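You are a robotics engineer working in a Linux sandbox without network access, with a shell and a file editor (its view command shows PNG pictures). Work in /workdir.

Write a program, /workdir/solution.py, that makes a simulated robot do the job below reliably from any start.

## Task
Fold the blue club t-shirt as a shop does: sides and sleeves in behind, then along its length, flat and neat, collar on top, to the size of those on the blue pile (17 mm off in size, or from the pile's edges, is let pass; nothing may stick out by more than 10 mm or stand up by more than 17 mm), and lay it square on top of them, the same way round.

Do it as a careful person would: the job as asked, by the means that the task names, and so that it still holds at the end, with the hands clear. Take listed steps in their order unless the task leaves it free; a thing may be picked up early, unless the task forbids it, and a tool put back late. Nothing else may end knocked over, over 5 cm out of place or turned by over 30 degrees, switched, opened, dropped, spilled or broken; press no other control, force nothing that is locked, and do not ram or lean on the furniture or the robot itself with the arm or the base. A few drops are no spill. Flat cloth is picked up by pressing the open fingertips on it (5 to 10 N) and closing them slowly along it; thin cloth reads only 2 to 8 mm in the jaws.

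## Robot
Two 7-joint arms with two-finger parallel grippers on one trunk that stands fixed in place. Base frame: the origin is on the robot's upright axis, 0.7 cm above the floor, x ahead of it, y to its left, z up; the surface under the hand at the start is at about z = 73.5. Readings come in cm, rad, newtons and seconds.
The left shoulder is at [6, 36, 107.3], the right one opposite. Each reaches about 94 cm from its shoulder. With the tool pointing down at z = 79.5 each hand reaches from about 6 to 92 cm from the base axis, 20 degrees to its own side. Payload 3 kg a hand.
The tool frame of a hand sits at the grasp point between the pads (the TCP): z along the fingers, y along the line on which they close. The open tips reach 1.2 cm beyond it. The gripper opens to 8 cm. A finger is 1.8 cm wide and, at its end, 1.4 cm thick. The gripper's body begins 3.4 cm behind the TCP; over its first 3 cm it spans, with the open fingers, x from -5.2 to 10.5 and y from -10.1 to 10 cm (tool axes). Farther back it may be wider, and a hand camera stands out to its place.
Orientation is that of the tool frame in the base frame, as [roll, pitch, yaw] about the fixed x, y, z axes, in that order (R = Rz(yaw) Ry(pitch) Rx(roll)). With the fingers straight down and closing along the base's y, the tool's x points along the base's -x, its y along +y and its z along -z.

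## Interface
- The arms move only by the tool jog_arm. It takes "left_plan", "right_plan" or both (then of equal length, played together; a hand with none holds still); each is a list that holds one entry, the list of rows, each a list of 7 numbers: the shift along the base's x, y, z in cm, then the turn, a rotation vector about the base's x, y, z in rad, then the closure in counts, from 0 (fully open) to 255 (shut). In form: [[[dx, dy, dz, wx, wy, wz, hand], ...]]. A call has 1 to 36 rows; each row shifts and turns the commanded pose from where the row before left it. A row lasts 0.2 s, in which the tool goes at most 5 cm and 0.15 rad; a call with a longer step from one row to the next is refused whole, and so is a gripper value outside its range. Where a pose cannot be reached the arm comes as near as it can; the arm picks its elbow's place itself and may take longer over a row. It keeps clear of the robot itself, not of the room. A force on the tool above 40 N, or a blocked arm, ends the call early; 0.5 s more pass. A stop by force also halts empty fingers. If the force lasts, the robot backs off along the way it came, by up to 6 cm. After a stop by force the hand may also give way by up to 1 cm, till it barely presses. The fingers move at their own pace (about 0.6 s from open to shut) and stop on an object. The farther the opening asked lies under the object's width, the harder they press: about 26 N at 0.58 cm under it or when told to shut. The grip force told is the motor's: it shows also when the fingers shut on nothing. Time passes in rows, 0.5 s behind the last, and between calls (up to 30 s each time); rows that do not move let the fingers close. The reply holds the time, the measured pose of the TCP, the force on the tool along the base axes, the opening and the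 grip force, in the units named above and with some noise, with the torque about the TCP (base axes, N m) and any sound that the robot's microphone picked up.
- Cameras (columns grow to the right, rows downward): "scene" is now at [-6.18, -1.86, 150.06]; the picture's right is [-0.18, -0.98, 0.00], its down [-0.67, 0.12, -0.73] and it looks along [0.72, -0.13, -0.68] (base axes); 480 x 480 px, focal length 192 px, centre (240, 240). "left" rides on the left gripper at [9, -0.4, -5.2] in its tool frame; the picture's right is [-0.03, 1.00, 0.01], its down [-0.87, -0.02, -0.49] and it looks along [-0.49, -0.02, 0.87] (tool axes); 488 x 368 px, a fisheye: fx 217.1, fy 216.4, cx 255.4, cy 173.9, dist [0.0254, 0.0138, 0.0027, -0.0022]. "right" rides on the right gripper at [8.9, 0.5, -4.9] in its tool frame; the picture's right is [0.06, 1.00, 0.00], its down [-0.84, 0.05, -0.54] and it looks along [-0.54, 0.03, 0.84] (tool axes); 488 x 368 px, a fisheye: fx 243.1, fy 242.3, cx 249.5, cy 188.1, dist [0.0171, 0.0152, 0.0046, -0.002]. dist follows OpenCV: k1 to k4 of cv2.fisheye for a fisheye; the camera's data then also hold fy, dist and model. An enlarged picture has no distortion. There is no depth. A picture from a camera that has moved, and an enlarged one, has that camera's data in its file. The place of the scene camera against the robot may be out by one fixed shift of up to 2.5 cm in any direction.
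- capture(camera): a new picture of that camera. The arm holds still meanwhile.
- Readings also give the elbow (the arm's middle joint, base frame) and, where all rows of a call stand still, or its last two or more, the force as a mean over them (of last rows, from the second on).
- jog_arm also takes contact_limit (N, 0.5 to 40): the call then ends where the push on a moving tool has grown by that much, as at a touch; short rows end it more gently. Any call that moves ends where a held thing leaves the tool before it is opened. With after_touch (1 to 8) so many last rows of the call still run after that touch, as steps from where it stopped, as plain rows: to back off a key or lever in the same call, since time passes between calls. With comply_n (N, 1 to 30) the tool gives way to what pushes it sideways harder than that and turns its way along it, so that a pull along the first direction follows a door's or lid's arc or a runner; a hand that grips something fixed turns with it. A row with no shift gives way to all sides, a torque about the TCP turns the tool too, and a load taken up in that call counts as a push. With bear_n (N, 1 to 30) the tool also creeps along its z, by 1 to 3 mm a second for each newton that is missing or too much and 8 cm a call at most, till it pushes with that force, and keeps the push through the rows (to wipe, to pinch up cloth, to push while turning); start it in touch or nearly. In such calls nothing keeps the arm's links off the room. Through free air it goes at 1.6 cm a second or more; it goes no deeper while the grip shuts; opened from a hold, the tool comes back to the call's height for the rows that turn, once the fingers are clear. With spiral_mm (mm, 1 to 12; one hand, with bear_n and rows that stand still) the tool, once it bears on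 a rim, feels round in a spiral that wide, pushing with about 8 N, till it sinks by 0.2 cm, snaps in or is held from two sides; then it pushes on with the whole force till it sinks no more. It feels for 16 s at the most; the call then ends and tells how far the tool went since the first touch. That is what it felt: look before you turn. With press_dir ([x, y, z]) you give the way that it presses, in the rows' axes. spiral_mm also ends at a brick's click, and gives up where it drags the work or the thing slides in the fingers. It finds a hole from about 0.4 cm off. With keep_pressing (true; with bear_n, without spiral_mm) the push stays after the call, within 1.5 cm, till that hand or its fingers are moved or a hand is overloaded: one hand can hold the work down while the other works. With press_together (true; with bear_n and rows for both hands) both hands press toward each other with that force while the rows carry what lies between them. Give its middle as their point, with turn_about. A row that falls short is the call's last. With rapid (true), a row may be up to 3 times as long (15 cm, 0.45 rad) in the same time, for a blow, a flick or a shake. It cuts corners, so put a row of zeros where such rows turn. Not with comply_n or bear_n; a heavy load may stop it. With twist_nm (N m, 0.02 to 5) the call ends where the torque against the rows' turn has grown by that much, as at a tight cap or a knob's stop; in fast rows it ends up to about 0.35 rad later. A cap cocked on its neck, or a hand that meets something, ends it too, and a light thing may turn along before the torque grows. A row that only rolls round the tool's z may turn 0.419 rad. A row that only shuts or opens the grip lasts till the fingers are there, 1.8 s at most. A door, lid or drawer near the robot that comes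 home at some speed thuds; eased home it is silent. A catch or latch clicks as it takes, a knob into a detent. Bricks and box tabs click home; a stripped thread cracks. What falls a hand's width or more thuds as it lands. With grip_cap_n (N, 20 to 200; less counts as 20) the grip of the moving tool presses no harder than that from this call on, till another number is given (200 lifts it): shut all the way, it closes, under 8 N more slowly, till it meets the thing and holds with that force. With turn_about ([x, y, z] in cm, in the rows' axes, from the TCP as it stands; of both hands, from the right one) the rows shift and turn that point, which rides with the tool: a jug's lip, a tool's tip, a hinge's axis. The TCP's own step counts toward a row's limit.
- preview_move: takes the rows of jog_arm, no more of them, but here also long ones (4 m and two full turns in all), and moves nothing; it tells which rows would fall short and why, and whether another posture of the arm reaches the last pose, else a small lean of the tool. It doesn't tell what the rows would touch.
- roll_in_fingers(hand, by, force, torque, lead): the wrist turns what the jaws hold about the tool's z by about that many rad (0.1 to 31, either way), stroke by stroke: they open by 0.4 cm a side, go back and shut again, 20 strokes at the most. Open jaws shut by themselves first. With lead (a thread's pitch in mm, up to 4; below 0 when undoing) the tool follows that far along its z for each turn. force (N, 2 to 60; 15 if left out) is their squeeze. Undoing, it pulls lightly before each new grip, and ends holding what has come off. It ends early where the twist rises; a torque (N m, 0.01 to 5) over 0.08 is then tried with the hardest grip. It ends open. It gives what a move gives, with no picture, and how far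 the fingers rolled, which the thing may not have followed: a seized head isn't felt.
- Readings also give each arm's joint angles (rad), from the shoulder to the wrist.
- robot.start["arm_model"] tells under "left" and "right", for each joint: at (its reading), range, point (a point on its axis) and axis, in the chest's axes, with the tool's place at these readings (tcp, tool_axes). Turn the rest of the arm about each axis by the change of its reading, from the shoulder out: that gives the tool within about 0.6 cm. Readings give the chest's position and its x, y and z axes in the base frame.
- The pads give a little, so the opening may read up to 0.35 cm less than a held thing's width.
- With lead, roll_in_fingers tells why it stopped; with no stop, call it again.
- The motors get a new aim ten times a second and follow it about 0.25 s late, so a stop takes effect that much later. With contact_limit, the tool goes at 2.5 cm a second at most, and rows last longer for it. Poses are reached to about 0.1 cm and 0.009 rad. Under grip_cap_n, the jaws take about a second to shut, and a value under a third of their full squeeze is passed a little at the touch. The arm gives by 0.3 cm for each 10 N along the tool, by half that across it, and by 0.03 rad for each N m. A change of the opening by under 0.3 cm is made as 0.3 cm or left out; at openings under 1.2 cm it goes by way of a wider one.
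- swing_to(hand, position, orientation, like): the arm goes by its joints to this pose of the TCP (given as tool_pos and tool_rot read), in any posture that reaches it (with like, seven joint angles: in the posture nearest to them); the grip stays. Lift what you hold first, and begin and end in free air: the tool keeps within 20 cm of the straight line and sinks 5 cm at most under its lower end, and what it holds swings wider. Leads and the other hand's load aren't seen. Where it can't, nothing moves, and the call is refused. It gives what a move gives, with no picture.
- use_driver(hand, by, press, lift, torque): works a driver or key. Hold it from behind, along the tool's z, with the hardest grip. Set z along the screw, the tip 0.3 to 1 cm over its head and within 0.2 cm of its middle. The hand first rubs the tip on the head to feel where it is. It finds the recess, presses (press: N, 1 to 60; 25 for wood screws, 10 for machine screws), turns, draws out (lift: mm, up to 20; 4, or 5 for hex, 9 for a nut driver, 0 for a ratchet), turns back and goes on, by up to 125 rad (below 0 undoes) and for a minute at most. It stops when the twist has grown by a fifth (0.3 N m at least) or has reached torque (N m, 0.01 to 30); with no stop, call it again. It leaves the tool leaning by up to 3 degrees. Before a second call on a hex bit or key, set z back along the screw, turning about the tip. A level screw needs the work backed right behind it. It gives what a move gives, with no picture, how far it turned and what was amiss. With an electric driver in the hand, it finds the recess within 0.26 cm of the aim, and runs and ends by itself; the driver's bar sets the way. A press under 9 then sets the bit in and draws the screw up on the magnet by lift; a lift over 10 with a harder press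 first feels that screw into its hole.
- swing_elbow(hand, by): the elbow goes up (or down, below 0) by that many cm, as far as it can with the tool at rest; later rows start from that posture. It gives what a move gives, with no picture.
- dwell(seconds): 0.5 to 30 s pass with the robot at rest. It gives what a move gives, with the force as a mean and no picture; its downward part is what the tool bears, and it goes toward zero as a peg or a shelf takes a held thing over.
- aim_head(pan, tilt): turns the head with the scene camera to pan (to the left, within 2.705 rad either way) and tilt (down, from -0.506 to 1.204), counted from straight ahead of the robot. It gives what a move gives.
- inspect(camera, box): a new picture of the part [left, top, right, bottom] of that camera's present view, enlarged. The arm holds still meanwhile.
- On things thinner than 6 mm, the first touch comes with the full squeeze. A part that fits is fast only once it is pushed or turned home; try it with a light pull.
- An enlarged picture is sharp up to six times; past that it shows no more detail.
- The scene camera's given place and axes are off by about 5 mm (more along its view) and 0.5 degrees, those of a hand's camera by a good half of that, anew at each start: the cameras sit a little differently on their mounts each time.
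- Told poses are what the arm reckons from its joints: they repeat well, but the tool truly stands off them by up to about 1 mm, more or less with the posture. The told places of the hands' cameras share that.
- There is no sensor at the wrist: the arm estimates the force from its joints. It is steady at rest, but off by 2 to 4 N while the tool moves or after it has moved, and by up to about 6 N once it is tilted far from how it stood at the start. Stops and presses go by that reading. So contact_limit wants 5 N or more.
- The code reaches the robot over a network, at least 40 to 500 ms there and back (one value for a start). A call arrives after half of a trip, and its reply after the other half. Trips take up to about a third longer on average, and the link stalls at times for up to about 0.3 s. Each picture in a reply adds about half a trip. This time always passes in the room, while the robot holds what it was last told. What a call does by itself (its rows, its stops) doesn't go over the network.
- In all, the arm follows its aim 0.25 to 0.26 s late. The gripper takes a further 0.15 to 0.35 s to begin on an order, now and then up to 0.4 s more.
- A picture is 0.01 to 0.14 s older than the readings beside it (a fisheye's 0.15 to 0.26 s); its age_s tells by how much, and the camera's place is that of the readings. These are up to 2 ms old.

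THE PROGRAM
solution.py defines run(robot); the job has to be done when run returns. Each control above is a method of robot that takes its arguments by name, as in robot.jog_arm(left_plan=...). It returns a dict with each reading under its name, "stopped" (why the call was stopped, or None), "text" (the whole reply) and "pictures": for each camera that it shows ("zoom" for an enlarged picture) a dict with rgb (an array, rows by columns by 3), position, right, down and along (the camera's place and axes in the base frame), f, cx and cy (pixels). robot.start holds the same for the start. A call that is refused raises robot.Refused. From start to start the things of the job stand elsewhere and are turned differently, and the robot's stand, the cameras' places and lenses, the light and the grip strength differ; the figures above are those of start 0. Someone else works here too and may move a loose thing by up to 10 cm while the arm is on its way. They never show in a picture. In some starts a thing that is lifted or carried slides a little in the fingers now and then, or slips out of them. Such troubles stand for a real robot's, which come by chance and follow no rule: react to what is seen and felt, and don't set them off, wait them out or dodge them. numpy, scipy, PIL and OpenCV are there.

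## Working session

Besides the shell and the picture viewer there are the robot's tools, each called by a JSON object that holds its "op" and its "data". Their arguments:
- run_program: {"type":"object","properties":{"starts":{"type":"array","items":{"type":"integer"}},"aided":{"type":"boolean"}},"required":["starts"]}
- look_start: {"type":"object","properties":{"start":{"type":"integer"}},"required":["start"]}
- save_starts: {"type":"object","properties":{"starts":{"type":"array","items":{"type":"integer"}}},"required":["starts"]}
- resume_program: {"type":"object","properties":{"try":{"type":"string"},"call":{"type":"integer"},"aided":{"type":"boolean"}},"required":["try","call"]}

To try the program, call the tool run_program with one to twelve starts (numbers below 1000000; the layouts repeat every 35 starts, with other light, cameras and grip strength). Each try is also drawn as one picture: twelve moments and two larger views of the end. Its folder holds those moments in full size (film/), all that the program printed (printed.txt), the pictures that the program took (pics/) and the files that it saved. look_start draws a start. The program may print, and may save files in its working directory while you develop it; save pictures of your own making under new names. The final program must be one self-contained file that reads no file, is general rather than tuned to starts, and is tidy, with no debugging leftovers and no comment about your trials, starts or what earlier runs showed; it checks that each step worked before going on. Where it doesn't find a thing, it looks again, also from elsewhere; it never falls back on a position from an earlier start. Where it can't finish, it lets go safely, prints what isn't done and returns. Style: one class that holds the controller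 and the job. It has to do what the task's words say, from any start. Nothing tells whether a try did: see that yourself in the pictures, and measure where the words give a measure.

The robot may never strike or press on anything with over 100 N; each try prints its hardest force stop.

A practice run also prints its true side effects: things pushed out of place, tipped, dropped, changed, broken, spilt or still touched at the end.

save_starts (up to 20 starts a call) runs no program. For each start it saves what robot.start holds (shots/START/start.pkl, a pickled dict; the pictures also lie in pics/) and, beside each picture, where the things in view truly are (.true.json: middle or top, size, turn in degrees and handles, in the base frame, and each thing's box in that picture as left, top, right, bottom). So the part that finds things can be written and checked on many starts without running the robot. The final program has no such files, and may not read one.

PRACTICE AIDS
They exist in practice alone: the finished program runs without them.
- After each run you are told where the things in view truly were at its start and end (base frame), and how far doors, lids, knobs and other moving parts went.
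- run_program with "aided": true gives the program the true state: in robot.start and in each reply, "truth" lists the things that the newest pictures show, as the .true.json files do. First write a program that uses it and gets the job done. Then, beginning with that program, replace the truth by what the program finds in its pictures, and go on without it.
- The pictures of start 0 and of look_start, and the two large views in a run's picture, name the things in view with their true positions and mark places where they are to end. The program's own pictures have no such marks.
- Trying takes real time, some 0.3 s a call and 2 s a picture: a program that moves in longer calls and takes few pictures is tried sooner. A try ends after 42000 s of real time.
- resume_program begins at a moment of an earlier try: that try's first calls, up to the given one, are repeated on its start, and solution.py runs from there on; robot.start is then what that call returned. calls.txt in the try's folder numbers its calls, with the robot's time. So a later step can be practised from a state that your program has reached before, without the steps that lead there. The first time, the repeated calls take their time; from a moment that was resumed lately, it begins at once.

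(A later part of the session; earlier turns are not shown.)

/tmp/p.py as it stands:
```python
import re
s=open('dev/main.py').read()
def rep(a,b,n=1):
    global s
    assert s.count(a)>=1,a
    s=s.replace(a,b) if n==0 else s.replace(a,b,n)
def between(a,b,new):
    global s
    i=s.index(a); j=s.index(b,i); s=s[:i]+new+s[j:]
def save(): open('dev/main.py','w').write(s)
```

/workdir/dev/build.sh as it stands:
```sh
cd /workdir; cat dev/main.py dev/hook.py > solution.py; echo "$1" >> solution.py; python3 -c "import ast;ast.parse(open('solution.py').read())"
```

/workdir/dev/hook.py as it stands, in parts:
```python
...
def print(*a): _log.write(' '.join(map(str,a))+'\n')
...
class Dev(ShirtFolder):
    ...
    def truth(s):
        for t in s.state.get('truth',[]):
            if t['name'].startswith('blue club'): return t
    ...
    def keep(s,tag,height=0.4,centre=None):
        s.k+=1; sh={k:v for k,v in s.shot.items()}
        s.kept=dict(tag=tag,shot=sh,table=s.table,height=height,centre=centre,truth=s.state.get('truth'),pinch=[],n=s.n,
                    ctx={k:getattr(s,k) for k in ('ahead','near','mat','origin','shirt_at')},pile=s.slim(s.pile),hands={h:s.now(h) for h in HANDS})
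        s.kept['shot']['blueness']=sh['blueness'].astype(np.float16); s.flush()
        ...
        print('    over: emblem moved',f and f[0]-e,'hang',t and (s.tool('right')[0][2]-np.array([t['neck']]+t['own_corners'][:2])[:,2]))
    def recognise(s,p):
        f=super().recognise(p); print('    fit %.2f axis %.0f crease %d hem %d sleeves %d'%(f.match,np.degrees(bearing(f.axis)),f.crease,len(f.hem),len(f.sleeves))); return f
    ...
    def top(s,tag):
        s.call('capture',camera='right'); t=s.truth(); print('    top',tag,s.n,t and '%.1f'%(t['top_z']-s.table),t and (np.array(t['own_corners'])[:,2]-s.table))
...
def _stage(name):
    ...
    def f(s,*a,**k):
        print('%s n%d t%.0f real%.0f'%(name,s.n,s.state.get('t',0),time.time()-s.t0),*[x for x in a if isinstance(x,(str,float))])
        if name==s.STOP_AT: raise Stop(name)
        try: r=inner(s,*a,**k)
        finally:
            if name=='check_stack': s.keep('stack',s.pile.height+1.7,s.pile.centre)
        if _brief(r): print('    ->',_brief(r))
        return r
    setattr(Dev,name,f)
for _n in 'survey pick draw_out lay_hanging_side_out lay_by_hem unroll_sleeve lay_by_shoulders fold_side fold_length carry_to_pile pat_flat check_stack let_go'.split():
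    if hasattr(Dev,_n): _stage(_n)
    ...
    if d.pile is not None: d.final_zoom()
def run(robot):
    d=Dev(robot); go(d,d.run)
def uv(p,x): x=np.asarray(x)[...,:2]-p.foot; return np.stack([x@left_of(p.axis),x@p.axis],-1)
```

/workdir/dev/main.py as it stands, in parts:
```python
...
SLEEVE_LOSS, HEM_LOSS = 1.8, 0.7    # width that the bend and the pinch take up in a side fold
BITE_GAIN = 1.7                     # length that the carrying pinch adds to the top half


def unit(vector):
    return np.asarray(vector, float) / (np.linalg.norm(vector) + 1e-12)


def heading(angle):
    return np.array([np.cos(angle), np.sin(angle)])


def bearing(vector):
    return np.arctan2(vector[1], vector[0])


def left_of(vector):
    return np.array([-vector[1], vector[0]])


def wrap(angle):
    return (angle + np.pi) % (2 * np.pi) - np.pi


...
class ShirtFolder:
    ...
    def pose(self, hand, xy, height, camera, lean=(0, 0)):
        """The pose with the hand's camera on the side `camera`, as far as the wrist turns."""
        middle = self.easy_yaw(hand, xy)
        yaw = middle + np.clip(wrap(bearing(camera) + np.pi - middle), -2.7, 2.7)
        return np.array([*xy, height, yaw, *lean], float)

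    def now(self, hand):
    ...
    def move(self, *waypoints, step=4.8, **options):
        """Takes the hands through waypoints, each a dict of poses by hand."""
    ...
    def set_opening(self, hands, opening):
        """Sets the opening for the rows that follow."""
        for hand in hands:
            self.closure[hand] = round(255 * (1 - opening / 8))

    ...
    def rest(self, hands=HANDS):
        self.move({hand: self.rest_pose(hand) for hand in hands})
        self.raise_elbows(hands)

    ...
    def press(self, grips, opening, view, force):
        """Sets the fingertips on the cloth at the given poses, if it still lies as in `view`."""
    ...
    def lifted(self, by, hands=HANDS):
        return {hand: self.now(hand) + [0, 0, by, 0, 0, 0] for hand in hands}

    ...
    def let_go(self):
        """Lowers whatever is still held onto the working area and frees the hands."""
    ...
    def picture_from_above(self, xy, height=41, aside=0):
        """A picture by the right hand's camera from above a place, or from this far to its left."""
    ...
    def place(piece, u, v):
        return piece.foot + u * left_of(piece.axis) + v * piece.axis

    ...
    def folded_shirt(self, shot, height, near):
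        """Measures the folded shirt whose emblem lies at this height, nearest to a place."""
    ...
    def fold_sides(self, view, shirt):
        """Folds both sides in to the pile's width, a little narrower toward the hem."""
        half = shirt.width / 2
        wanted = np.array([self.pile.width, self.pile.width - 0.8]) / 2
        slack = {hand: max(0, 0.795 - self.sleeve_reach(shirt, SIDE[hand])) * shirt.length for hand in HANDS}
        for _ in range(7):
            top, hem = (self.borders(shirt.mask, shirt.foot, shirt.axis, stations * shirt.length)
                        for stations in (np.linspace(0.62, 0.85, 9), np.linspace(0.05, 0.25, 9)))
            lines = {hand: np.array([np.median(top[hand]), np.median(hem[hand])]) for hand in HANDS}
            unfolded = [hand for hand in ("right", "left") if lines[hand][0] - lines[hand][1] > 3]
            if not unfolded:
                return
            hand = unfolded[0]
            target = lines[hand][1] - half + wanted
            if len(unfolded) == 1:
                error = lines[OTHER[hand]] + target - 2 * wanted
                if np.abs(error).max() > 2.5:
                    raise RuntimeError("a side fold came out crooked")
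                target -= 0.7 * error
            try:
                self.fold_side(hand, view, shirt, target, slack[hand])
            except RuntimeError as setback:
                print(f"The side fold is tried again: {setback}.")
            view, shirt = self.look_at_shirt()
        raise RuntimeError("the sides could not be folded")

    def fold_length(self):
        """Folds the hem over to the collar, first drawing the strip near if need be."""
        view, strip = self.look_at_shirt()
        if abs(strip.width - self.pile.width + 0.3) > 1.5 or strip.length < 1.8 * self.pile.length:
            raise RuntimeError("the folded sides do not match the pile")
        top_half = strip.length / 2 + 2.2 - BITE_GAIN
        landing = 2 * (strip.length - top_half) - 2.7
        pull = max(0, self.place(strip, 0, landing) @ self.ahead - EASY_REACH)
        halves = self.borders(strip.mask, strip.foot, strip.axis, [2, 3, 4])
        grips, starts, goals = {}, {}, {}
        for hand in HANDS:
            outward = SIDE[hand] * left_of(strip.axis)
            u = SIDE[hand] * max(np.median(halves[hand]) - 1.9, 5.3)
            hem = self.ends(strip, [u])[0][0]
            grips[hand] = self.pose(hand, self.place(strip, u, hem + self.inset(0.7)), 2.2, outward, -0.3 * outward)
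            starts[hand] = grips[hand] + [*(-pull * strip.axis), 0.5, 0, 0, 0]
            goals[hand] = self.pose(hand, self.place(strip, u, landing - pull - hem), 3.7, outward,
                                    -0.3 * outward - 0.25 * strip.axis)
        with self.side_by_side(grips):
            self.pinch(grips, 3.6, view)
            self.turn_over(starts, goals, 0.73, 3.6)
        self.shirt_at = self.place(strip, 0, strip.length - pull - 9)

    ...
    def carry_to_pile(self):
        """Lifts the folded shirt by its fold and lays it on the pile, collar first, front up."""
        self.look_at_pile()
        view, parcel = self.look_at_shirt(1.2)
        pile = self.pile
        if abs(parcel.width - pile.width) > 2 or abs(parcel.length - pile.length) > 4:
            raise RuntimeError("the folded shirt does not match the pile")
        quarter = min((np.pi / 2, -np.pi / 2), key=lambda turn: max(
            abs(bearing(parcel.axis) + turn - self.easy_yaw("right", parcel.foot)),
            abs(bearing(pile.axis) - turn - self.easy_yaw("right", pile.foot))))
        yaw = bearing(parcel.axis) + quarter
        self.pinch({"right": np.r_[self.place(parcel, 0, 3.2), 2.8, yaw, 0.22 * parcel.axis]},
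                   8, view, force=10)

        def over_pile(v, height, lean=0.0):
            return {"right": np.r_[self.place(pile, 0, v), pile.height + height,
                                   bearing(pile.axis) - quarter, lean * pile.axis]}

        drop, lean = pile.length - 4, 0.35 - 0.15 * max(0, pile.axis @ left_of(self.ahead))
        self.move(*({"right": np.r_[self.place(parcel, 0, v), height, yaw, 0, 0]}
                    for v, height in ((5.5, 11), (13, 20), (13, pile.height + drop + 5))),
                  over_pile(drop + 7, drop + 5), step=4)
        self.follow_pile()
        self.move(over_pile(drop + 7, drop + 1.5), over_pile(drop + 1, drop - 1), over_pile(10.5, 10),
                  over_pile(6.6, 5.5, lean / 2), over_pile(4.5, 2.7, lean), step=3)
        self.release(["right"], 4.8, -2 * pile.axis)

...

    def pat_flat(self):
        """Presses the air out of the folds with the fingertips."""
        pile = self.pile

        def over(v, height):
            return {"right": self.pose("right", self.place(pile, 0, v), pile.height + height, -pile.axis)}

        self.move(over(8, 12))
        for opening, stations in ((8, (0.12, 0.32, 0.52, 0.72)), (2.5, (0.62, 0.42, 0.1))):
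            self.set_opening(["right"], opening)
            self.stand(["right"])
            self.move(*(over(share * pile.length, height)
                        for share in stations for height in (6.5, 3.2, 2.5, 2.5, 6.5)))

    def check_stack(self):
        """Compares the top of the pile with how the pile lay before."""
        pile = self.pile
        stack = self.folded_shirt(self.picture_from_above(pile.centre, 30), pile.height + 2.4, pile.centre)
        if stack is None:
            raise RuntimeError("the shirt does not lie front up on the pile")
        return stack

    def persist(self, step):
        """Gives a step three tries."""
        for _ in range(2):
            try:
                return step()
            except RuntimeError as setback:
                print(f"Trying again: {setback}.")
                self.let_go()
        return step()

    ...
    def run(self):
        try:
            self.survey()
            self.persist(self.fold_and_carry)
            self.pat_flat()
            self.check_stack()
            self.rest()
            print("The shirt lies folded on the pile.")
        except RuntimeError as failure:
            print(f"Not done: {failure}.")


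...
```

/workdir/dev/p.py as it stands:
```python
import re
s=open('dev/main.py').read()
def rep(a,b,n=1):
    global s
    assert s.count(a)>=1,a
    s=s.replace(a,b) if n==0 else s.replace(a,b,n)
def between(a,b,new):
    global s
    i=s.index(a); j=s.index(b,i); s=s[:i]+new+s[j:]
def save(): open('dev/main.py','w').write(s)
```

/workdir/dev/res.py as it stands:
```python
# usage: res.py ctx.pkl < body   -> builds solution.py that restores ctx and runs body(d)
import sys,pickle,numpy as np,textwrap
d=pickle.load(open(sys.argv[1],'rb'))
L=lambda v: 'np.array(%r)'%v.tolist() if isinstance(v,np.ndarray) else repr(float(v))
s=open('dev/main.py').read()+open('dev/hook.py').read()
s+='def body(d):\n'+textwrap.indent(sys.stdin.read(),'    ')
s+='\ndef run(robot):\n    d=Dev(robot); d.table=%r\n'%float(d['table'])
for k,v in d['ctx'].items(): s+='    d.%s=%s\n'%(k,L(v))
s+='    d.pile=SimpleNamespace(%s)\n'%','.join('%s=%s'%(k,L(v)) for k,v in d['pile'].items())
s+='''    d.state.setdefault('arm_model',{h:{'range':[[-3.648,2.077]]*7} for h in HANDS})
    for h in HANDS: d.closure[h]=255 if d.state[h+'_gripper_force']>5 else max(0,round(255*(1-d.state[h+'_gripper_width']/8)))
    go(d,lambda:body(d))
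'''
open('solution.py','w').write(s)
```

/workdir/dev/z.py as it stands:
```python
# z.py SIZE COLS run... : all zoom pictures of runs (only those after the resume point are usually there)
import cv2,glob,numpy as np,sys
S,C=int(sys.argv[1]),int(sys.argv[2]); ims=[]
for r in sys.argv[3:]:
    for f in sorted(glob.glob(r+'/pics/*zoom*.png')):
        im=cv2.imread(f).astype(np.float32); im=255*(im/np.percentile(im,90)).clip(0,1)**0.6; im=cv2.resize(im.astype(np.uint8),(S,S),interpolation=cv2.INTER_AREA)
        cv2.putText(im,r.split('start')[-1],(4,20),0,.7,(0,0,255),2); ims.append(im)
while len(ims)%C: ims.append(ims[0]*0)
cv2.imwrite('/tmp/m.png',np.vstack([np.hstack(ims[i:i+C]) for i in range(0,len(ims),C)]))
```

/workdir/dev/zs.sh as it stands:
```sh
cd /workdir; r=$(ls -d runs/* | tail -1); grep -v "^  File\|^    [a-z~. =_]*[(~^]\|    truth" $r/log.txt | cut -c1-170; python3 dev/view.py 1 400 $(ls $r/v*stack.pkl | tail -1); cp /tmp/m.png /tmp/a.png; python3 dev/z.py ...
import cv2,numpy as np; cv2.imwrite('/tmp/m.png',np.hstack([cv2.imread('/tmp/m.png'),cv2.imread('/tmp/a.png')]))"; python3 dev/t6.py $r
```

View /tmp/m.png

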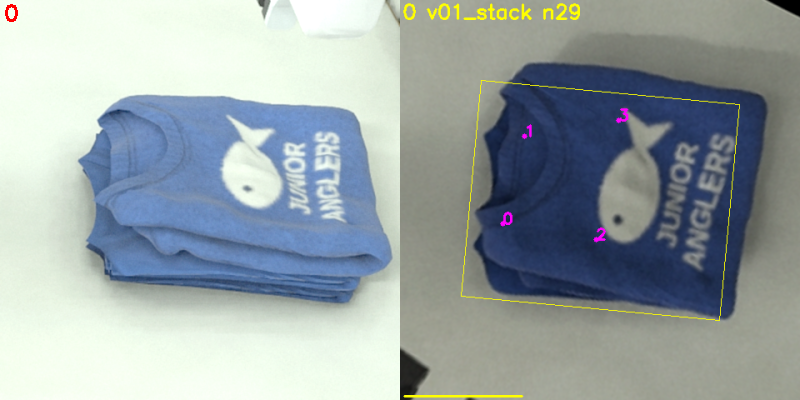

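```bash
cd /workdir && python3 dev/res.py runs/027_start0/v03_over.pkl <<'E'
pile=d.pile
def over(u,v,h,a=0): return {"right": d.pose("right", d.place(pile, u, v), pile.height + h, -heading(bearing(pile.axis)+a))}
def st(tag):
    d.top(tag); t=d.truth(); print('      ',uv(pile,t['neck']),uv(pile,t['corners']).round(1).tolist(),uv(pile,t['own_corners'][:2]).round(1).tolist())
d.set_opening(['right'],8); d.move(over(0,8,12)); st('start')
d.move(over(-0.9,9.2,6.5,-.1),over(-0.9,9.2,3.4,-.1),over(-0.9,9.2,2.4,-.1)); print(d.state['right_force'])
d.move(over(0,10.5,2.4),step=0.4); d.move(over(0,10.5,8)); st('nudged')
d.move(*(over(0,v,h) for v in (2,7,12,17) for h in (6.5,3.2,2.3,2.3,6.5))); st('patted')
try: d.check_stack()
finally: d.rest()
E
```

```text
(no output)
```

{"op": "resume_program", "data": {"try": "027_start0", "call": 174, "aided": true}}

```text
start 0: the program ran to its end; ended at 397 s after 13 calls; force stops 0; side effects: none; picture: runs/030_start0/film.png
truly, at the start (base frame, cm): blue club t-shirt middle [64.9, -3.9, 76.1], its own corners (two of the hem, then the upper outer ends) [[66.6, -4.9, 73.6], [64.1, 1.3, 73.6], [62.5, 5.2, 74.0], [70.4, -12.2, 73.6]], the middle of its top edge [66.6, 7.4, 73.6], 24% lying open; folded club t-shirt middle [67.0, -35.3, 76.5]; red spare spool middle [56.7, 46.0, 75.4], turned -76.0 degrees; blue washer tub middle [45.9, 48.4, 75.5], turned -52.0 degrees; folded club t-shirt middle [67.6, -35.9, 74.5]; pink leader spool middle [64.5, 49.7, 75.4], turned -142.0 degrees; orange bearing carton middle [48.3, 54.2, 75.6], turned -121.0 degrees; purple wax stick middle [63.4, 57.4, 76.3], turned -141.0 degrees; yellow grease jar middle [55.5, 59.2, 75.5], turned -88.0 degrees
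truly, at the end (base frame, cm): blue club t-shirt middle [67.2, -37.7, 78.4], its own corners (two of the hem, then the upper outer ends) [[64.4, -27.0, 78.2], [71.1, -28.3, 78.4], [63.4, -35.0, 78.0], [73.2, -36.2, 78.7]], the middle of its top edge [69.2, -26.4, 78.2], 27% lying open; red spare spool middle [56.7, 46.0, 75.4], turned -76.0 degrees; folded club t-shirt middle [67.0, -35.2, 76.2]; pink leader spool middle [64.5, 49.7, 75.4], turned -142.0 degrees; folded club t-shirt middle [67.6, -35.9, 74.4]; blue washer tub middle [45.9, 48.4, 75.5], turned -52.0 degrees; purple wax stick middle [63.4, 57.4, 76.3], turned -141.0 degrees; orange bearing carton middle [48.3, 54.2, 75.6], turned -121.0 degrees; yellow grease jar middle [55.5, 59.2, 75.5], turned -88.0 degrees; amber oil dropper middle [69.9, 57.5, 77.7], turned -110.0 degrees; green cleaner bottle middle [81.6, 49.6, 78.1], turned -148.0 degrees; white swab tube middle [75.9, 58.5, 77.1], turned -51.0 degrees
```

```bash
sh /workdir/dev/zs.sh
```

```text
    top start 2 8.3 [5.1 6.  4.9 6.1]
       [-1.9 19.8] [[-8.8, 18.7], [5.8, 20.7], [9.0, 0.8], [-8.7, -1.0]] [[2.8, 19.0], [-3.6, 17.7]]
[1.8, 0.4, 2.5]
    top nudged 6 8.3 [5.  5.5 4.5 5.4]
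       [-1.1 20.1] [[-8.2, 19.7], [6.7, 20.9], [8.9, 0.8], [-9.0, 0.2]] [[3.6, 19.3], [-3.0, 18.5]]
    top patted 8 7.3 [4.7 4.9 4.5 5.2]
       [-1.1 20.4] [[-8.7, 19.6], [6.5, 20.8], [8.9, 0.4], [-9.0, -0.3]] [[3.6, 19.4], [-3.2, 18.7]]
check_stack n8 t391 real91
    -> c[ 67.9 -36.8] a84.4 L22.5 W18.9 h6.09 e[ 67.5 -37.7] ea82.0
end n11 t396 real98
030_start0 
   pile L22.1 W18.5 | fold [-1.2 -1.2 -1.5] sides [8.9 8.6 8.9] [10.1 10.4 10.1] neck [-1.1 20.4] hem [19.4 18.7] top 7.3 
   corners [[-9.0, -0.3], [8.9, 0.4], [-8.7, 19.6], [6.5, 20.8]] pile [[-6.8, 0.1], [7.0, 0.1], [-9.2, 20.3], [9.5, 20.4]]
```

View /tmp/m.png

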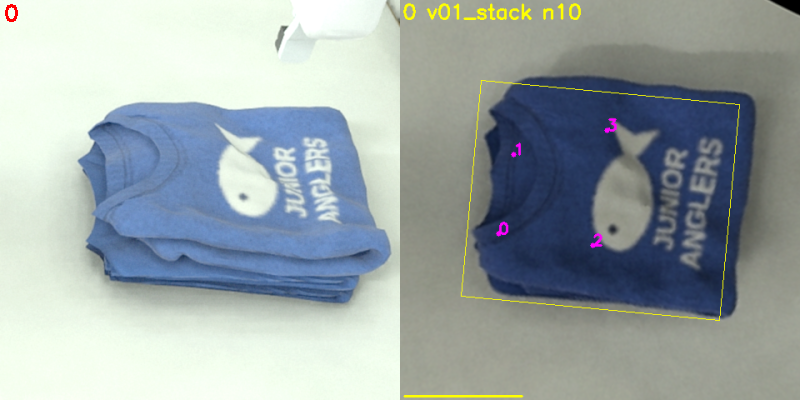

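```bash
cd /workdir
cat > /tmp/e.py <<'E'
exec(open('dev/p.py').read())
rep("over_pile(4.5, 2.7, lean)","over_pile(5.5, 2.7, lean)")
rep("over_pile(6.6, 5.5, lean / 2)","over_pile(7.6, 5.5, lean / 2)")
rep("over_pile(10.5, 10)","over_pile(11.5, 10)")
rep('''        top_half = strip.length / 2 + 2.2 - BITE_GAIN
        landing = 2 * (strip.length - top_half) - 2.7
''','''        landing = strip.length - 2.9
''')
rep("BITE_GAIN = 1.7                     # length that the carrying pinch adds to the top half\n","NARROWER = np.array([0.2, 2.4])     # than the pile, at the sleeves and at the hem\n")
rep("wanted = np.array([self.pile.width, self.pile.width - 0.8]) / 2","wanted = (self.pile.width - NARROWER) / 2")
rep("abs(strip.width - self.pile.width + 0.3) > 1.5","abs(strip.width - self.pile.width + NARROWER.mean()) > 1.8")
rep("abs(parcel.width - pile.width) > 2 or","abs(parcel.width - pile.width) > 2.4 or")
between("    def pat_flat(self):","    def persist(",'''    def over_stack(self, xy, height, turn=0.0):
        """The right hand with its open fingers across the pile."""
        pose = self.pose("right", self.pile.centre, height, -self.pile.axis)
        return {"right": np.r_[xy, height, pose[3] + turn, 0, 0]}

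    def touch_stack(self):
        """The height at which the fingertips bear lightly on the stack."""
        self.press(self.over_stack(self.pile.centre, self.pile.height + 3.2), 8, None, 5)
        touch = self.now("right")[2]
        self.move(self.lifted(5, ["right"]))
        return touch

    def pat_flat(self, touch):
        """Presses the folds down with the fingertips."""
        spots = [(0, 2), (0, 7), (0, 12), (0, 17), (3, 14), (3, 8), (3, 2), (-3, 2), (-3, 8), (-3, 14)]
        self.move(*(self.over_stack(self.place(self.pile, u, v), touch + height)
                    for u, v in spots for height in (4, 0.8, 0, 0, 4)))

    def square_up(self, touch):
        """Nudges the shirt till it lies square on the pile, and checks its edges."""
        pile = self.pile
        for nudges_left in range(5, -1, -1):
            stack = self.folded_shirt(self.picture_from_above(pile.centre, 30), pile.height + 2.4, pile.centre)
            if stack is None:
                raise RuntimeError("the shirt does not lie folded and front up on the pile")
            shift = pile.centre - stack.centre
            turn = wrap(bearing(pile.emblem_axis) - bearing(stack.emblem_axis))
            if not nudges_left or np.linalg.norm(shift) < 0.5 and abs(turn) < 0.055:
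                break
            start = stack.centre - pile.axis
            end = start + shift + min(0.6, np.linalg.norm(shift)) * unit(shift)
            self.move(*(self.over_stack(start, touch + height, -1.2 * turn) for height in (8, 1, 0.1)))
            self.move(self.over_stack(end, touch + 0.1), step=0.4)
            self.move(self.lifted(5, ["right"]))
        excess = np.array([stack.length - pile.length, stack.width - pile.width])
        edges = np.abs(np.array([pile.axis, left_of(pile.axis)]) @ shift) + excess / 2
        if max(*excess, *edges) > TOLERANCE or abs(turn) > 0.15:
            raise RuntimeError("the shirt does not lie square on the pile")

''')
rep("NARROWER = np","TOLERANCE = 1.7                     # in size, and from the pile's edges\nNARROWER = np")
between("            self.pat_flat()\n","\n\ndef run(robot)",'''            touch = self.touch_stack()
            self.pat_flat(touch)
            self.square_up(touch)
            print("The shirt lies folded on the pile.")
        except RuntimeError as failure:
            print(f"Not done: {failure}.")
        if self.origin is not None:
            with suppress(RuntimeError):
                self.let_go()
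''')
save()
h=open('dev/hook.py').read()
h=h.replace("if name=='check_stack': s.keep('stack',s.pile.height+1.7,s.pile.centre)","if name=='square_up': s.keep('stack',s.pile.height+1.7,s.pile.centre)").replace("pat_flat check_stack let_go","touch_stack pat_flat square_up let_go")
h=h.replace("    def recognise(s,p):","""    def folded_shirt(s,shot,height,near):
        r=super().folded_shirt(shot,height,near); t=s.truth()
        if height>5.2 and r is not None and s.pile: print('    stack',s.n,'off',uv(s.pile,r.centre)-[0,s.pile.length/2],'emb',uv(s.pile,r.emblem)-uv(s.pile,s.pile.emblem),'ang %.1f L%.1f W%.1f'%(np.degrees(bearing(r.emblem_axis)-bearing(s.pile.emblem_axis)),r.length,r.width),t and 'top %.1f'%(t['top_z']-s.table))
        return r
    def recognise(s,p):""")
open('dev/hook.py','w').write(h)
E
python3 /tmp/e.py; sh dev/build.sh "Dev.REAL=4500
def run(robot):
    global NARROWER
    if int(abs(robot.start['pictures']['scene']['position'][0])*100)%2: NARROWER=np.array([0.9,5.4])
    print('NARROWER',NARROWER); d=Dev(robot); go(d,d.run)"
cat > dev/brief.py <<'E'
# compact one-paragraph logs of the last (or given) batch
import sys,glob,re
n=sys.argv[1] if len(sys.argv)>1 else sorted(glob.glob('runs/*'))[-1][5:8]
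ab=dict(survey='',pick='P',draw_out='D',lay_hanging_side_out='Ly',lay_by_hem='HEM',lay_by_shoulders='SH',unroll_sleeve='u',fold_side='FS',fold_length='FL',carry_to_pile='C',touch_stack='',pat_flat='pat',square_up='SQ',let_go='go')
for r in sorted(glob.glob('runs/%s_*'%n),key=lambda r:int(r.split('start')[1])):
    o=[]
    for l in open(r+'/log.txt'):
        w=l.split()
        if not w: continue
        if w[0] in ab: o.append(ab[w[0]]+(w[-1][:3] if w[0]=='pat_flat' else ''))
        elif w[0]=='look':
            L=float(re.search(r' L(\S+)',l)[1]); W=float(re.search(r' W(\S+)',l)[1]); m=re.search(r'flat/sl (\d) 0(\S{3})\S* 0(\S{3})',l)
            if L>33 and W>27 and m: o.append('(%s %s%s)'%m.groups())
        elif w[0]=='pinch' and o and o[-1]=='C': o.append(w[-3])
        elif w[0]=='stack': o.append('{'+re.sub(r' emb \[.*?\]','',' '.join(w[3:]))+'}')
        elif w[0]=='swing': o.append('sw'+w[2][0])
        elif w[0]=='>' and 'changed by as much' not in l: o.append('>%s:%s'%(w[1],' '.join(w[3:])[:130]))
        elif w[0]=='!': o.append('!wall'+w[4])
        elif w[0] in('Spreading','Trying','Not','The','STOP') or 'Error' in w[0]: o.append('<'+l.strip().split(': ')[-1]+'>')
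        elif w[0] in('end','NARROWER'): o.append(' '.join(w[1:]))
    print(r.split('start')[1]+':',' '.join(x for x in o if x))
E
```

```text
(no output)
```

{"op": "run_program", "data": {"starts": [2,17,19,6,31,18,23,5], "aided": true}}

```text
start 2: the program ran to its end; ended at 671 s after 267 calls; force stops 0; side effects: none; picture: runs/031_start2/film.png
truly, at the start (base frame, cm): blue club t-shirt middle [74.8, -7.4, 75.8], its own corners (two of the hem, then the upper outer ends) [[76.5, -8.2, 73.3], [73.5, -2.3, 73.3], [71.5, 1.5, 73.7], [80.9, -15.2, 73.3]], the middle of its top edge [75.5, 4.0, 73.3], 24% lying open; blue washer tub middle [50.0, 39.2, 75.2], turned -37.0 degrees; pink leader spool middle [64.7, 36.6, 75.1], turned -119.0 degrees; red spare spool middle [58.8, 41.6, 75.1], turned -89.0 degrees; orange bearing carton middle [43.1, 41.8, 75.3], turned -74.0 degrees; green cleaner bottle middle [74.5, 39.9, 77.8], turned -65.0 degrees; purple wax stick middle [56.4, 48.9, 76.0], turned -42.0 degrees; yellow grease jar middle [49.7, 49.8, 75.2], turned -79.0 degrees; amber oil dropper middle [61.8, 52.2, 77.4], turned -55.0 degrees
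truly, at the end (base frame, cm): blue club t-shirt middle [68.2, 10.3, 73.6], its own corners (two of the hem, then the upper outer ends) [[48.5, -8.8, 73.3], [43.1, 21.7, 74.0], [74.5, 23.1, 73.3], [81.5, -9.4, 73.3]], the middle of its top edge [87.0, 13.3, 73.4], 94% lying open; folded club t-shirt middle [83.6, -38.5, 76.2]; folded club t-shirt middle [82.9, -38.9, 74.2]

start 17: the program ran to its end; ended at 642 s after 228 calls; force stops 0; side effects: none; picture: runs/031_start17/film.png
truly, at the start (base frame, cm): blue club t-shirt middle [49.7, 25.7, 77.4], its own corners (two of the hem, then the upper outer ends) [[51.4, 25.0, 75.0], [48.2, 30.8, 75.0], [46.1, 34.4, 75.4], [56.1, 18.2, 74.9]], the middle of its top edge [49.9, 37.2, 75.0], 23% lying open; red spare spool middle [35.4, 61.5, 76.8], turned -88.0 degrees; pink leader spool middle [42.8, 62.6, 76.8], turned -70.0 degrees; folded club t-shirt middle [65.1, -20.3, 77.8]; folded club t-shirt middle [64.6, -20.9, 75.8]; blue washer tub middle [23.0, 62.3, 76.9], turned -37.0 degrees; amber oil dropper middle [42.6, 73.7, 79.1], turned -64.0 degrees
truly, at the end (base frame, cm): blue club t-shirt middle [63.6, 24.5, 75.8], its own corners (two of the hem, then the upper outer ends) [[54.0, 3.7, 75.0], [73.5, 3.0, 76.8], [54.5, 29.1, 78.5], [48.5, 35.7, 75.0]], the middle of its top edge [68.1, 45.2, 75.2], 62% lying open; folded club t-shirt middle [65.1, -20.3, 77.8]; folded club t-shirt middle [64.6, -20.9, 75.8]

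start 19: the program ran to its end; ended at 425 s after 176 calls; force stops 0; side effects: none; picture: runs/031_start19/film.png
truly, at the start (base frame, cm): blue club t-shirt middle [50.5, -0.9, 76.6], its own corners (two of the hem, then the upper outer ends) [[52.1, -2.0, 74.1], [50.1, 4.4, 74.1], [48.8, 8.4, 74.5], [55.3, -9.6, 74.1]], the middle of its top edge [53.0, 10.3, 74.1], 24% lying open; folded club t-shirt middle [52.8, -42.1, 77.0]; folded club t-shirt middle [52.0, -41.9, 75.0]; pink leader spool middle [49.5, 43.6, 75.9], turned -112.0 degrees; green cleaner bottle middle [65.6, 42.5, 78.6], turned -50.0 degrees; blue washer tub middle [35.9, 40.3, 76.0], turned -125.0 degrees; red spare spool middle [42.3, 44.0, 75.9], turned -99.0 degrees; amber oil dropper middle [56.7, 47.0, 78.2], turned -106.0 degrees
truly, at the end (base frame, cm): blue club t-shirt middle [52.2, -39.2, 79.0], its own corners (two of the hem, then the upper outer ends) [[56.6, -45.5, 78.1], [56.7, -46.6, 78.8], [56.5, -37.8, 78.3], [50.6, -45.0, 79.1]], the middle of its top edge [59.5, -49.0, 78.3], 25% lying open; green cleaner bottle middle [65.6, 42.5, 78.6], turned -50.0 degrees; folded club t-shirt middle [52.9, -42.0, 76.7]; amber oil dropper middle [56.7, 47.0, 78.2], turned -106.0 degrees; folded club t-shirt middle [52.0, -41.9, 74.9]; pink leader spool middle [49.5, 43.6, 75.9], turned -112.0 degrees; white swab tube middle [60.4, 52.0, 77.6], turned -140.0 degrees; purple wax stick middle [49.9, 51.2, 76.8], turned -76.0 degrees; red spare spool middle [42.3, 44.0, 75.9], turned -99.0 degrees; blue washer tub middle [35.9, 40.3, 76.0], turned -125.0 degrees; yellow grease jar middle [43.3, 53.5, 76.0], turned -145.0 degrees; orange bearing carton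 middle [33.5, 49.7, 76.1], turned -66.0 degrees

start 6: the program ran to its end; ended at 368 s after 150 calls; force stops 1, the hardest at 40 N; side effects: none; picture: runs/031_start6/film.png
truly, at the start (base frame, cm): blue club t-shirt middle [62.7, 4.8, 77.5], its own corners (two of the hem, then the upper outer ends) [[64.4, 3.9, 75.1], [61.6, 10.0, 75.1], [59.7, 13.7, 75.5], [68.6, -3.1, 75.1]], the middle of its top edge [63.7, 16.2, 75.1], 24% lying open; folded club t-shirt middle [65.0, -30.8, 78.0]; folded club t-shirt middle [64.2, -31.1, 75.9]; red spare spool middle [53.2, 49.0, 76.9], turned -84.0 degrees; blue washer tub middle [42.6, 49.3, 77.0], turned -135.0 degrees
truly, at the end (base frame, cm): blue club t-shirt middle [63.4, -29.5, 79.9], its own corners (two of the hem, then the upper outer ends) [[73.5, -32.1, 79.5], [70.5, -35.9, 79.8], [67.7, -27.4, 79.5], [61.7, -33.3, 80.0]], the middle of its top edge [73.4, -36.0, 79.4], 27% lying open; folded club t-shirt middle [65.0, -30.8, 77.8]; red spare spool middle [53.2, 49.0, 76.9], turned -84.0 degrees; green cleaner bottle middle [72.8, 44.9, 79.6], turned -89.0 degrees; pink leader spool middle [67.7, 49.4, 76.9], turned -141.0 degrees; amber oil dropper middle [65.2, 56.8, 79.2], turned -97.0 degrees; purple wax stick middle [60.3, 58.0, 77.8], turned -120.0 degrees; folded club t-shirt middle [64.2, -31.0, 75.9]; white swab tube middle [71.0, 56.7, 78.6], turned -107.0 degrees; orange bearing carton middle [47.6, 58.0, 77.1], turned -104.0 degrees; yellow grease jar middle [53.9, 61.9, 77.0], turned -95.0 degrees; blue washer tub middle [42.6, 49.3, 77.0], turned -135.0 degrees

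start 31: the program ran to its end; ended at 420 s after 178 calls; force stops 0; side effects: none; picture: runs/031_start31/film.png
truly, at the start (base frame, cm): blue club t-shirt middle [71.3, -5.0, 76.9], its own corners (two of the hem, then the upper outer ends) [[73.1, -5.6, 74.4], [69.3, -0.1, 74.5], [66.9, 3.4, 74.9], [78.3, -11.9, 74.4]], the middle of its top edge [70.5, 6.4, 74.5], 24% lying open; folded club t-shirt middle [59.8, -44.6, 77.3]; blue washer tub middle [61.5, 36.0, 76.3], turned -78.0 degrees; folded club t-shirt middle [60.2, -45.3, 75.3]; red spare spool middle [66.5, 41.1, 76.2], turned -61.0 degrees; pink leader spool middle [80.7, 34.5, 76.2], turned -126.0 degrees; amber oil dropper middle [79.9, 41.2, 78.5], turned -111.0 degrees; orange bearing carton middle [60.6, 48.8, 76.4], turned -127.0 degrees
truly, at the end (base frame, cm): blue club t-shirt middle [58.8, -46.3, 79.0], its own corners (two of the hem, then the upper outer ends) [[59.6, -38.1, 78.4], [62.4, -37.2, 78.5], [55.2, -42.3, 78.9], [61.8, -45.0, 80.1]], the middle of its top edge [61.8, -34.4, 78.6], 25% lying open; blue washer tub middle [61.5, 36.0, 76.3], turned -78.0 degrees; folded club t-shirt middle [59.7, -44.7, 77.0]; red spare spool middle [66.5, 41.1, 76.2], turned -61.0 degrees; folded club t-shirt middle [60.1, -45.3, 75.2]; orange bearing carton middle [60.6, 48.8, 76.4], turned -127.0 degrees; yellow grease jar middle [69.4, 49.8, 76.3], turned -149.0 degrees; purple wax stick middle [75.4, 46.5, 77.1], turned -93.0 degrees; amber oil dropper middle [79.9, 41.2, 78.5], turned -111.0 degrees; pink leader spool middle [80.7, 34.5, 76.2], turned -126.0 degrees; green cleaner bottle middle [91.1, 33.3, 78.9], turned -95.0 degrees; white swab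 tube middle [94.6, 42.8, 77.9], turned -99.0 degrees

start 18: the program ran to its end; ended at 930 s after 380 calls; force stops 0; side effects: club tee is still touched; picture: runs/031_start18/film.png
truly, at the start (base frame, cm): blue club t-shirt middle [58.5, -6.8, 76.7], its own corners (two of the hem, then the upper outer ends) [[60.4, -7.0, 74.2], [55.7, -2.3, 74.2], [52.7, 0.7, 74.6], [66.7, -12.2, 74.2]], the middle of its top edge [55.6, 4.3, 74.2], 24% lying open; folded club t-shirt middle [56.0, -43.9, 77.1]; folded club t-shirt middle [56.4, -44.6, 75.1]; red spare spool middle [48.9, 39.8, 76.0], turned -61.0 degrees; pink leader spool middle [56.1, 43.2, 76.0], turned -101.0 degrees; blue washer tub middle [40.9, 42.2, 76.1], turned -147.0 degrees; green cleaner bottle middle [72.7, 40.9, 78.7], turned -105.0 degrees
truly, at the end (base frame, cm): blue club t-shirt middle [71.3, 2.2, 75.6], its own corners (two of the hem, then the upper outer ends) [[54.6, -4.0, 75.2], [69.9, 16.9, 74.2], [76.2, 14.7, 74.8], [69.3, -17.5, 74.2]], the middle of its top edge [66.8, 6.4, 74.7], 40% lying open; folded club t-shirt middle [56.0, -43.9, 77.1]; folded club t-shirt middle [56.4, -44.6, 75.1]

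start 23: the program ran to its end; ended at 1467 s after 578 calls; force stops 0; side effects: club tee is still touched; picture: runs/031_start23/film.png
truly, at the start (base frame, cm): blue club t-shirt middle [51.0, 2.1, 77.7], its own corners (two of the hem, then the upper outer ends) [[52.7, 1.3, 75.2], [49.8, 7.3, 75.3], [47.9, 11.1, 75.7], [56.9, -5.8, 75.2]], the middle of its top edge [51.9, 13.5, 75.3], 24% lying open; folded club t-shirt middle [46.4, -31.1, 78.1]; folded club t-shirt middle [46.0, -31.8, 76.1]; pink leader spool middle [59.6, 39.1, 77.0], turned -70.0 degrees; red spare spool middle [47.7, 41.9, 77.0], turned -64.0 degrees; green cleaner bottle middle [70.3, 40.1, 79.7], turned -55.0 degrees; blue washer tub middle [41.8, 45.1, 77.1], turned -100.0 degrees; yellow grease jar middle [45.2, 51.4, 77.1], turned -105.0 degrees; purple wax stick middle [54.0, 54.1, 77.9], turned -153.0 degrees
truly, at the end (base frame, cm): blue club t-shirt middle [68.6, 4.5, 76.5], its own corners (two of the hem, then the upper outer ends) [[79.7, 0.4, 75.6], [80.0, 6.9, 75.6], [70.2, 3.6, 77.6], [67.1, 5.8, 76.1]], the middle of its top edge [78.9, 3.4, 75.3], 26% lying open; green cleaner bottle middle [70.3, 40.1, 79.7], turned -55.0 degrees; pink leader spool middle [59.6, 39.1, 77.0], turned -70.0 degrees; white swab tube middle [73.0, 51.1, 78.7], turned -70.0 degrees; folded club t-shirt middle [46.4, -31.1, 78.1]; folded club t-shirt middle [46.0, -31.8, 76.1]; red spare spool middle [47.7, 41.9, 77.0], turned -64.0 degrees

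start 5: the program ran to its end; ended at 628 s after 233 calls; force stops 0; side effects: none; picture: runs/031_start5/film.png
truly, at the start (base frame, cm): blue club t-shirt middle [68.2, 0.5, 77.0], its own corners (two of the hem, then the upper outer ends) [[69.6, -0.8, 74.5], [68.8, 5.8, 74.5], [68.2, 10.0, 74.9], [71.3, -8.8, 74.5]], the middle of its top edge [72.8, 11.1, 74.5], 24% lying open; folded club t-shirt middle [68.6, -34.6, 77.4]; folded club t-shirt middle [67.9, -34.9, 75.4]; blue washer tub middle [58.9, 45.2, 76.4], turned -71.0 degrees; red spare spool middle [64.5, 48.3, 76.3], turned -97.0 degrees; pink leader spool middle [73.0, 45.7, 76.3], turned -104.0 degrees
truly, at the end (base frame, cm): blue club t-shirt middle [81.0, 8.5, 75.4], its own corners (two of the hem, then the upper outer ends) [[86.1, -19.0, 74.6], [70.9, 2.7, 74.6], [85.1, 27.9, 75.3], [61.9, 3.0, 74.9]], the middle of its top edge [76.2, 24.0, 74.6], 55% lying open; blue washer tub middle [58.9, 45.2, 76.4], turned -71.0 degrees; red spare spool middle [64.5, 48.3, 76.3], turned -97.0 degrees; folded club t-shirt middle [68.6, -34.6, 77.4]; orange bearing carton middle [61.7, 56.4, 76.5], turned -113.0 degrees; folded club t-shirt middle [67.9, -34.9, 75.4]; pink leader spool middle [73.0, 45.7, 76.3], turned -104.0 degrees; purple wax stick middle [70.9, 57.0, 77.2], turned -111.0 degrees; yellow grease jar middle [65.9, 61.0, 76.4], turned -73.0 degrees; green cleaner bottle middle [82.6, 54.1, 79.0], turned -127.0 degrees; amber oil dropper middle [78.5, 60.2, 78.6], turned -134.0 degrees; white swab tube middle [89.2, 55.4, 78.0], turned -80.0 degrees
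```

```bash
cd /workdir; python3 dev/brief.py
```

```text
2: [0.9 5.4] P D Ly HEM (0 .81.76) P D Ly HEM (0 .73.71) SH (1 .59.65) u (0 .60.69) SH (1 .61.68) u (1 .63.75) u >122:left hand out of reach, approached as far as the arm can: row 5 (row 5: the arm would meet the other arm; short by 3.7 cm and 0.0  <a pose was out of reach.> (1 .63.75) u >129:left hand out of reach, approached as far as the arm can: row 5 (row 5: the arm would meet the other arm; short by 1.2 cm and 0.0  <a pose was out of reach.> (1 .63.75) u >136:left hand out of reach, approached as far as the arm can: row 5 (row 5: the arm would meet the other arm; short by 1.2 cm and 0.0  <a pose was out of reach.> (1 .63.75) u >143:left hand out of reach, approached as far as the arm can: row 5 (row 5: the arm would meet the other arm; short by 0.8 cm and 0.0  <a pose was out of reach.> (1 .63.76) u >150:left hand out of reach, approached as far as the arm can: row 5 (row 5: the arm would meet the other arm; short by 1.2 cm and 0.0  <a pose was out of reach.> (1 .63.75) SH HEM (0 .74.77) SH (1 .66.64) u (1 .68.79) u >190:left hand out of reach, approached as far as the arm can: row 5 (row 5: the arm would meet the other arm; short by 2.3 cm and 0.0  <a pose was out of reach.> (1 .68.78) u >197:left hand out of reach, approached as far as the arm can: row 5 (row 5: the arm would meet the other arm; short by 1.6 cm and 0.0  <a pose was out of reach.> (1 .68.78) u >204:left hand out of reach, approached as far as the arm can: row 5 (row 5: the arm would meet the other arm; short by 1.6 cm and 0.0  <a pose was out of reach.> (1 .68.79) u >211:left hand out of reach, approached as far as the arm can: row 5 (row 5: the arm would meet the other arm; short by 1.3 cm and 0.0  <a pose was out of reach.> (1 .68.78) u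 >218:left hand out of reach, approached as far as the arm can: row 5 (row 5: the arm would meet the other arm; short by 1.5 cm and 0.0  <a pose was out of reach.> (1 .68.78) SH HEM (0 .76.74) SH (1 .62.62) u (1 .63.74) u >258:left hand out of reach, approached as far as the arm can: row 5 (row 5: the arm would meet the other arm; short by 2.3 cm and 0.0  >259:left hand out of reach, approached as far as the arm can: row 1 (row 1: the arm would meet the other arm; short by 1.0 cm and 0.0  <a pose was out of reach.> >261:left hand out of reach, approached as far as the arm can: row 1 (row 1: the arm would meet the other arm; short by 1.4 cm and 0.0  <a pose was out of reach.> go >263:left hand out of reach, approached as far as the arm can: row 1 (row 1: the arm would meet the other arm; short by 2.3 cm and 0.0  <a pose was out of reach.> go >265:left hand out of reach, approached as far as the arm can: row 1 (row 1: the arm would meet the other arm; short by 0.5 cm and 0.0  n265 t670 real2662
5: [0.2 2.4] !wall4 !wall10 !wall5 P D !wall9 !wall9 !wall9 !wall9 Ly HEM (0 .92.80) P !wall5 !wall5 !wall5 !wall5 !wall5 D !wall5 Ly HEM (0 .75.77) P !wall5 !wall5 !wall5 !wall5 !wall5 D !wall5 Ly HEM (0 .52.52) P D Ly P !wall5 !wall5 !wall5 !wall5 !wall5 D !wall5 Ly Ly HEM (0 .77.75) P !wall5 !wall5 !wall5 !wall5 !wall5 D !wall5 Ly P D Ly HEM >200:left hand out of reach, approached as far as the arm can: row 6 (row 6: the arm would meet the other arm; short by 1.6 cm and 0.0  <a pose was out of reach.> HEM >206:left hand out of reach, approached as far as the arm can: row 6 (row 6: the arm would meet the other arm; short by 2.0 cm and 0.0  <a pose was out of reach.> HEM >212:left hand out of reach, approached as far as the arm can: row 6 (row 6: the arm would meet the other arm; short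 by 1.9 cm and 0.0  <a pose was out of reach.> HEM >218:left hand out of reach, approached as far as the arm can: row 6 (row 6: the arm would meet the other arm; short by 1.2 cm and 0.0  <a pose was out of reach.> HEM >224:left hand out of reach, approached as far as the arm can: row 6 (row 6: the arm would meet the other arm; short by 1.1 cm and 0.0  <a pose was out of reach.> >226:left hand out of reach, approached as far as the arm can: row 2 (row 2: the arm would meet the other arm; short by 3.5 cm and 0.0  <a pose was out of reach.> go >228:left hand out of reach, approached as far as the arm can: row 2 (row 2: the arm would meet the other arm; short by 3.5 cm and 0.0  <a pose was out of reach.> go !wall5 n231 t628 real3208
6: [0.2 2.4] P D Ly HEM (0 .76.66) SH (1 .62.65) u (1 .71.67) u (1 .70.76) u (1 .79.78) FS FS FL C >133:stopped in row 1 (right hand): the force on the tool passed its limit at 40 N (the readings are from after the stop); the commande pat6.2 SQ {[ 0. -0.4] ang -2.8 L22.4 W18.6 top 6.9} <The shirt lies folded on the pile.> go n148 t367 real2032
17: [0.2 2.4] P D Ly HEM >42:right hand out of reach, approached as far as the arm can: row 18 (row 18: the arm is stretched; short by 2.4 cm and 0.052 rad) <a pose was out of reach.> D Ly P D Ly P D Ly HEM >98:right hand out of reach, approached as far as the arm can: row 18 (row 18: the arm is stretched; short by 2.4 cm and 0.052 rad) <a pose was out of reach.> D Ly Ly <the pinch caught no cloth.> Ly HEM >156:right hand out of reach, approached as far as the arm can: row 18 (row 18: the arm is stretched; short by 2.3 cm and 0.052 rad) <a pose was out of reach.> D Ly HEM >171:left hand out of reach, approached as far as the arm can: row 6 (row 6: the arm would meet the other arm; short by 3.2 cm and 0.0  >171:right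 hand out of reach, approached as far as the arm can: row 6 (row 6: the arm would meet the other arm; short by 0.5 cm and 0.0 <a pose was out of reach.> HEM >177:left hand out of reach, approached as far as the arm can: row 6 (row 6: the arm would meet the other arm; short by 2.2 cm and 0.0  <a pose was out of reach.> HEM >183:left hand out of reach, approached as far as the arm can: row 6 (row 6: the arm would meet the other arm; short by 2.0 cm and 0.0  <a pose was out of reach.> HEM >189:left hand out of reach, approached as far as the arm can: row 6 (row 6: the arm would meet the other arm; short by 1.5 cm and 0.0  <a pose was out of reach.> HEM >195:left hand out of reach, approached as far as the arm can: row 6 (row 6: the arm would meet the other arm; short by 1.5 cm and 0.0  <a pose was out of reach.> HEM >201:left hand out of reach, approached as far as the arm can: row 6 (row 6: the arm would meet the other arm; short by 1.0 cm and 0.0  <a pose was out of reach.> HEM >207:left hand out of reach, approached as far as the arm can: row 6 (row 6: the arm would meet the other arm; short by 0.9 cm and 0.0  <a pose was out of reach.> HEM >213:left hand out of reach, approached as far as the arm can: row 6 (row 6: the arm would meet the other arm; short by 0.9 cm and 0.0  <a pose was out of reach.> swr HEM >220:left hand out of reach, approached as far as the arm can: row 6 (row 6: the arm would meet the other arm; short by 3.2 cm and 0.0  >220:right hand out of reach, approached as far as the arm can: row 6 (row 6: the arm would meet the other arm; short by 0.4 cm and 0.0 <a pose was out of reach.> >222:left hand out of reach, approached as far as the arm can: row 2 (row 2: the arm would meet the other arm; short by 1.0 cm and 0.0  <a pose was out of reach.> go >224:left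 hand out of reach, approached as far as the arm can: row 1 (row 1: the arm would meet the other arm; short by 3.1 cm and 0.0  <a pose was out of reach.> go >226:left hand out of reach, approached as far as the arm can: row 2 (row 2: the arm would meet the other arm; short by 3.5 cm and 0.0  n226 t641 real3000
18: [0.9 5.4] P D Ly HEM (0 .73.68) SH (1 .66.65) u (1 .75.67) u (1 .72.77) u (1 .80.80) FS FS <a side fold came out crooked.> go P D Ly Ly HEM (1 .69.70) P D Ly P D Ly Ly HEM (1 .68.68) P D Ly P <the pinch caught no cloth.> P <the pinch caught no cloth.> P D Ly P D Ly P D Ly swr P D Ly swl (0 .92.93) HEM (1 .69.68) P D Ly P <STOP limit> n378 t929 real4502
19: [0.9 5.4] P D Ly (0 .90.82) HEM (0 .76.66) SH (1 .72.65) u (1 .78.68) u (1 .70.77) u (1 .81.79) FS FS FL C w1.09 pat6.3 SQ !wall9 swr {[ 0.6 -0.9] ang 4.6 L22.6 W17.8 top 7.2} {[ 0.5 -0.7] ang 2.1 L22.7 W17.7 top 7.2} {[ 0.5 -0.7] ang 2.3 L22.7 W17.7 top 7.2} {[ 0.5 -0.7] ang 2.2 L22.7 W17.7 top 7.2} {[ 0.5 -0.7] ang 2.1 L22.7 W17.7 top 7.2} {[ 0.5 -0.7] ang 1.9 L22.8 W17.7 top 7.2} <The shirt lies folded on the pile.> go n174 t424 real2316
23: [0.2 2.4] !wall11 P D Ly HEM (0 .75.67) SH (1 .65.64) u (1 .74.66) u (1 .71.68) u (1 .80.68) u (1 .70.68) u (1 .80.68) u (1 .70.68) SH (1 .67.65) u (1 .76.67) u (1 .71.69) u (1 .79.69) u (1 .70.69) u (1 .79.68) u (1 .71.69) SH (1 .63.67) u (1 .75.68) u (1 .72.70) u swr (1 .80.70) u (1 .70.71) u (1 .81.71) u (1 .70.71) SH (1 .69.69) u (1 .78.71) u (1 .71.71) u (1 .79.72) u (1 .70.72) u (1 .79.72) u <the shirt could not be spread out.> go (1 .70.72) u (1 .79.72) u (1 .69.73) u (1 .79.73) u swr (1 .69.73) u (1 .79.73) u (1 .70.73) SH (1 .69.70) u (1 .78.72) u (1 .71.72) u (1 .79.73) u (1 .70.73) u (1 .79.73) u (1 .69.73) SH (1 .69.70) u (1 .78.73) u (1 .71.73) u (1 .79.74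) u (1 .70.74) u (1 .79.74) FS swl FS swr FL >573:the left forearm leant on something, up to 16 N >574:the left forearm leant on something, up to 20 N >575:the left forearm leant on something, up to 11 N <STOP limit> n576 t1466 real4512
31: [0.9 5.4] P D Ly HEM (0 .76.73) SH (1 .67.60) u (1 .79.64) u >74:the right wrist leant on something, up to 40 N >74:stopped in row 6 (right hand): the arm was blocked (hand on the other arm); the commanded pose is now the measured one >75:the left forearm leant on something, up to 7 N <the arm was blocked (hand on the other arm); the commanded pose is now the measured one.> swl (1 .79.74) u (1 .80.77) u swl (1 .70.78) u (1 .80.79) FS FS FL C w1.09 pat5.8 SQ {[ 0.1 -0.3] ang 4.6 L22.9 W17.1 top 7.2} {[ 0.2 -0.2] ang 1.4 L22.8 W17.2 top 7.1} <The shirt lies folded on the pile.> go n176 t420 real2314
```

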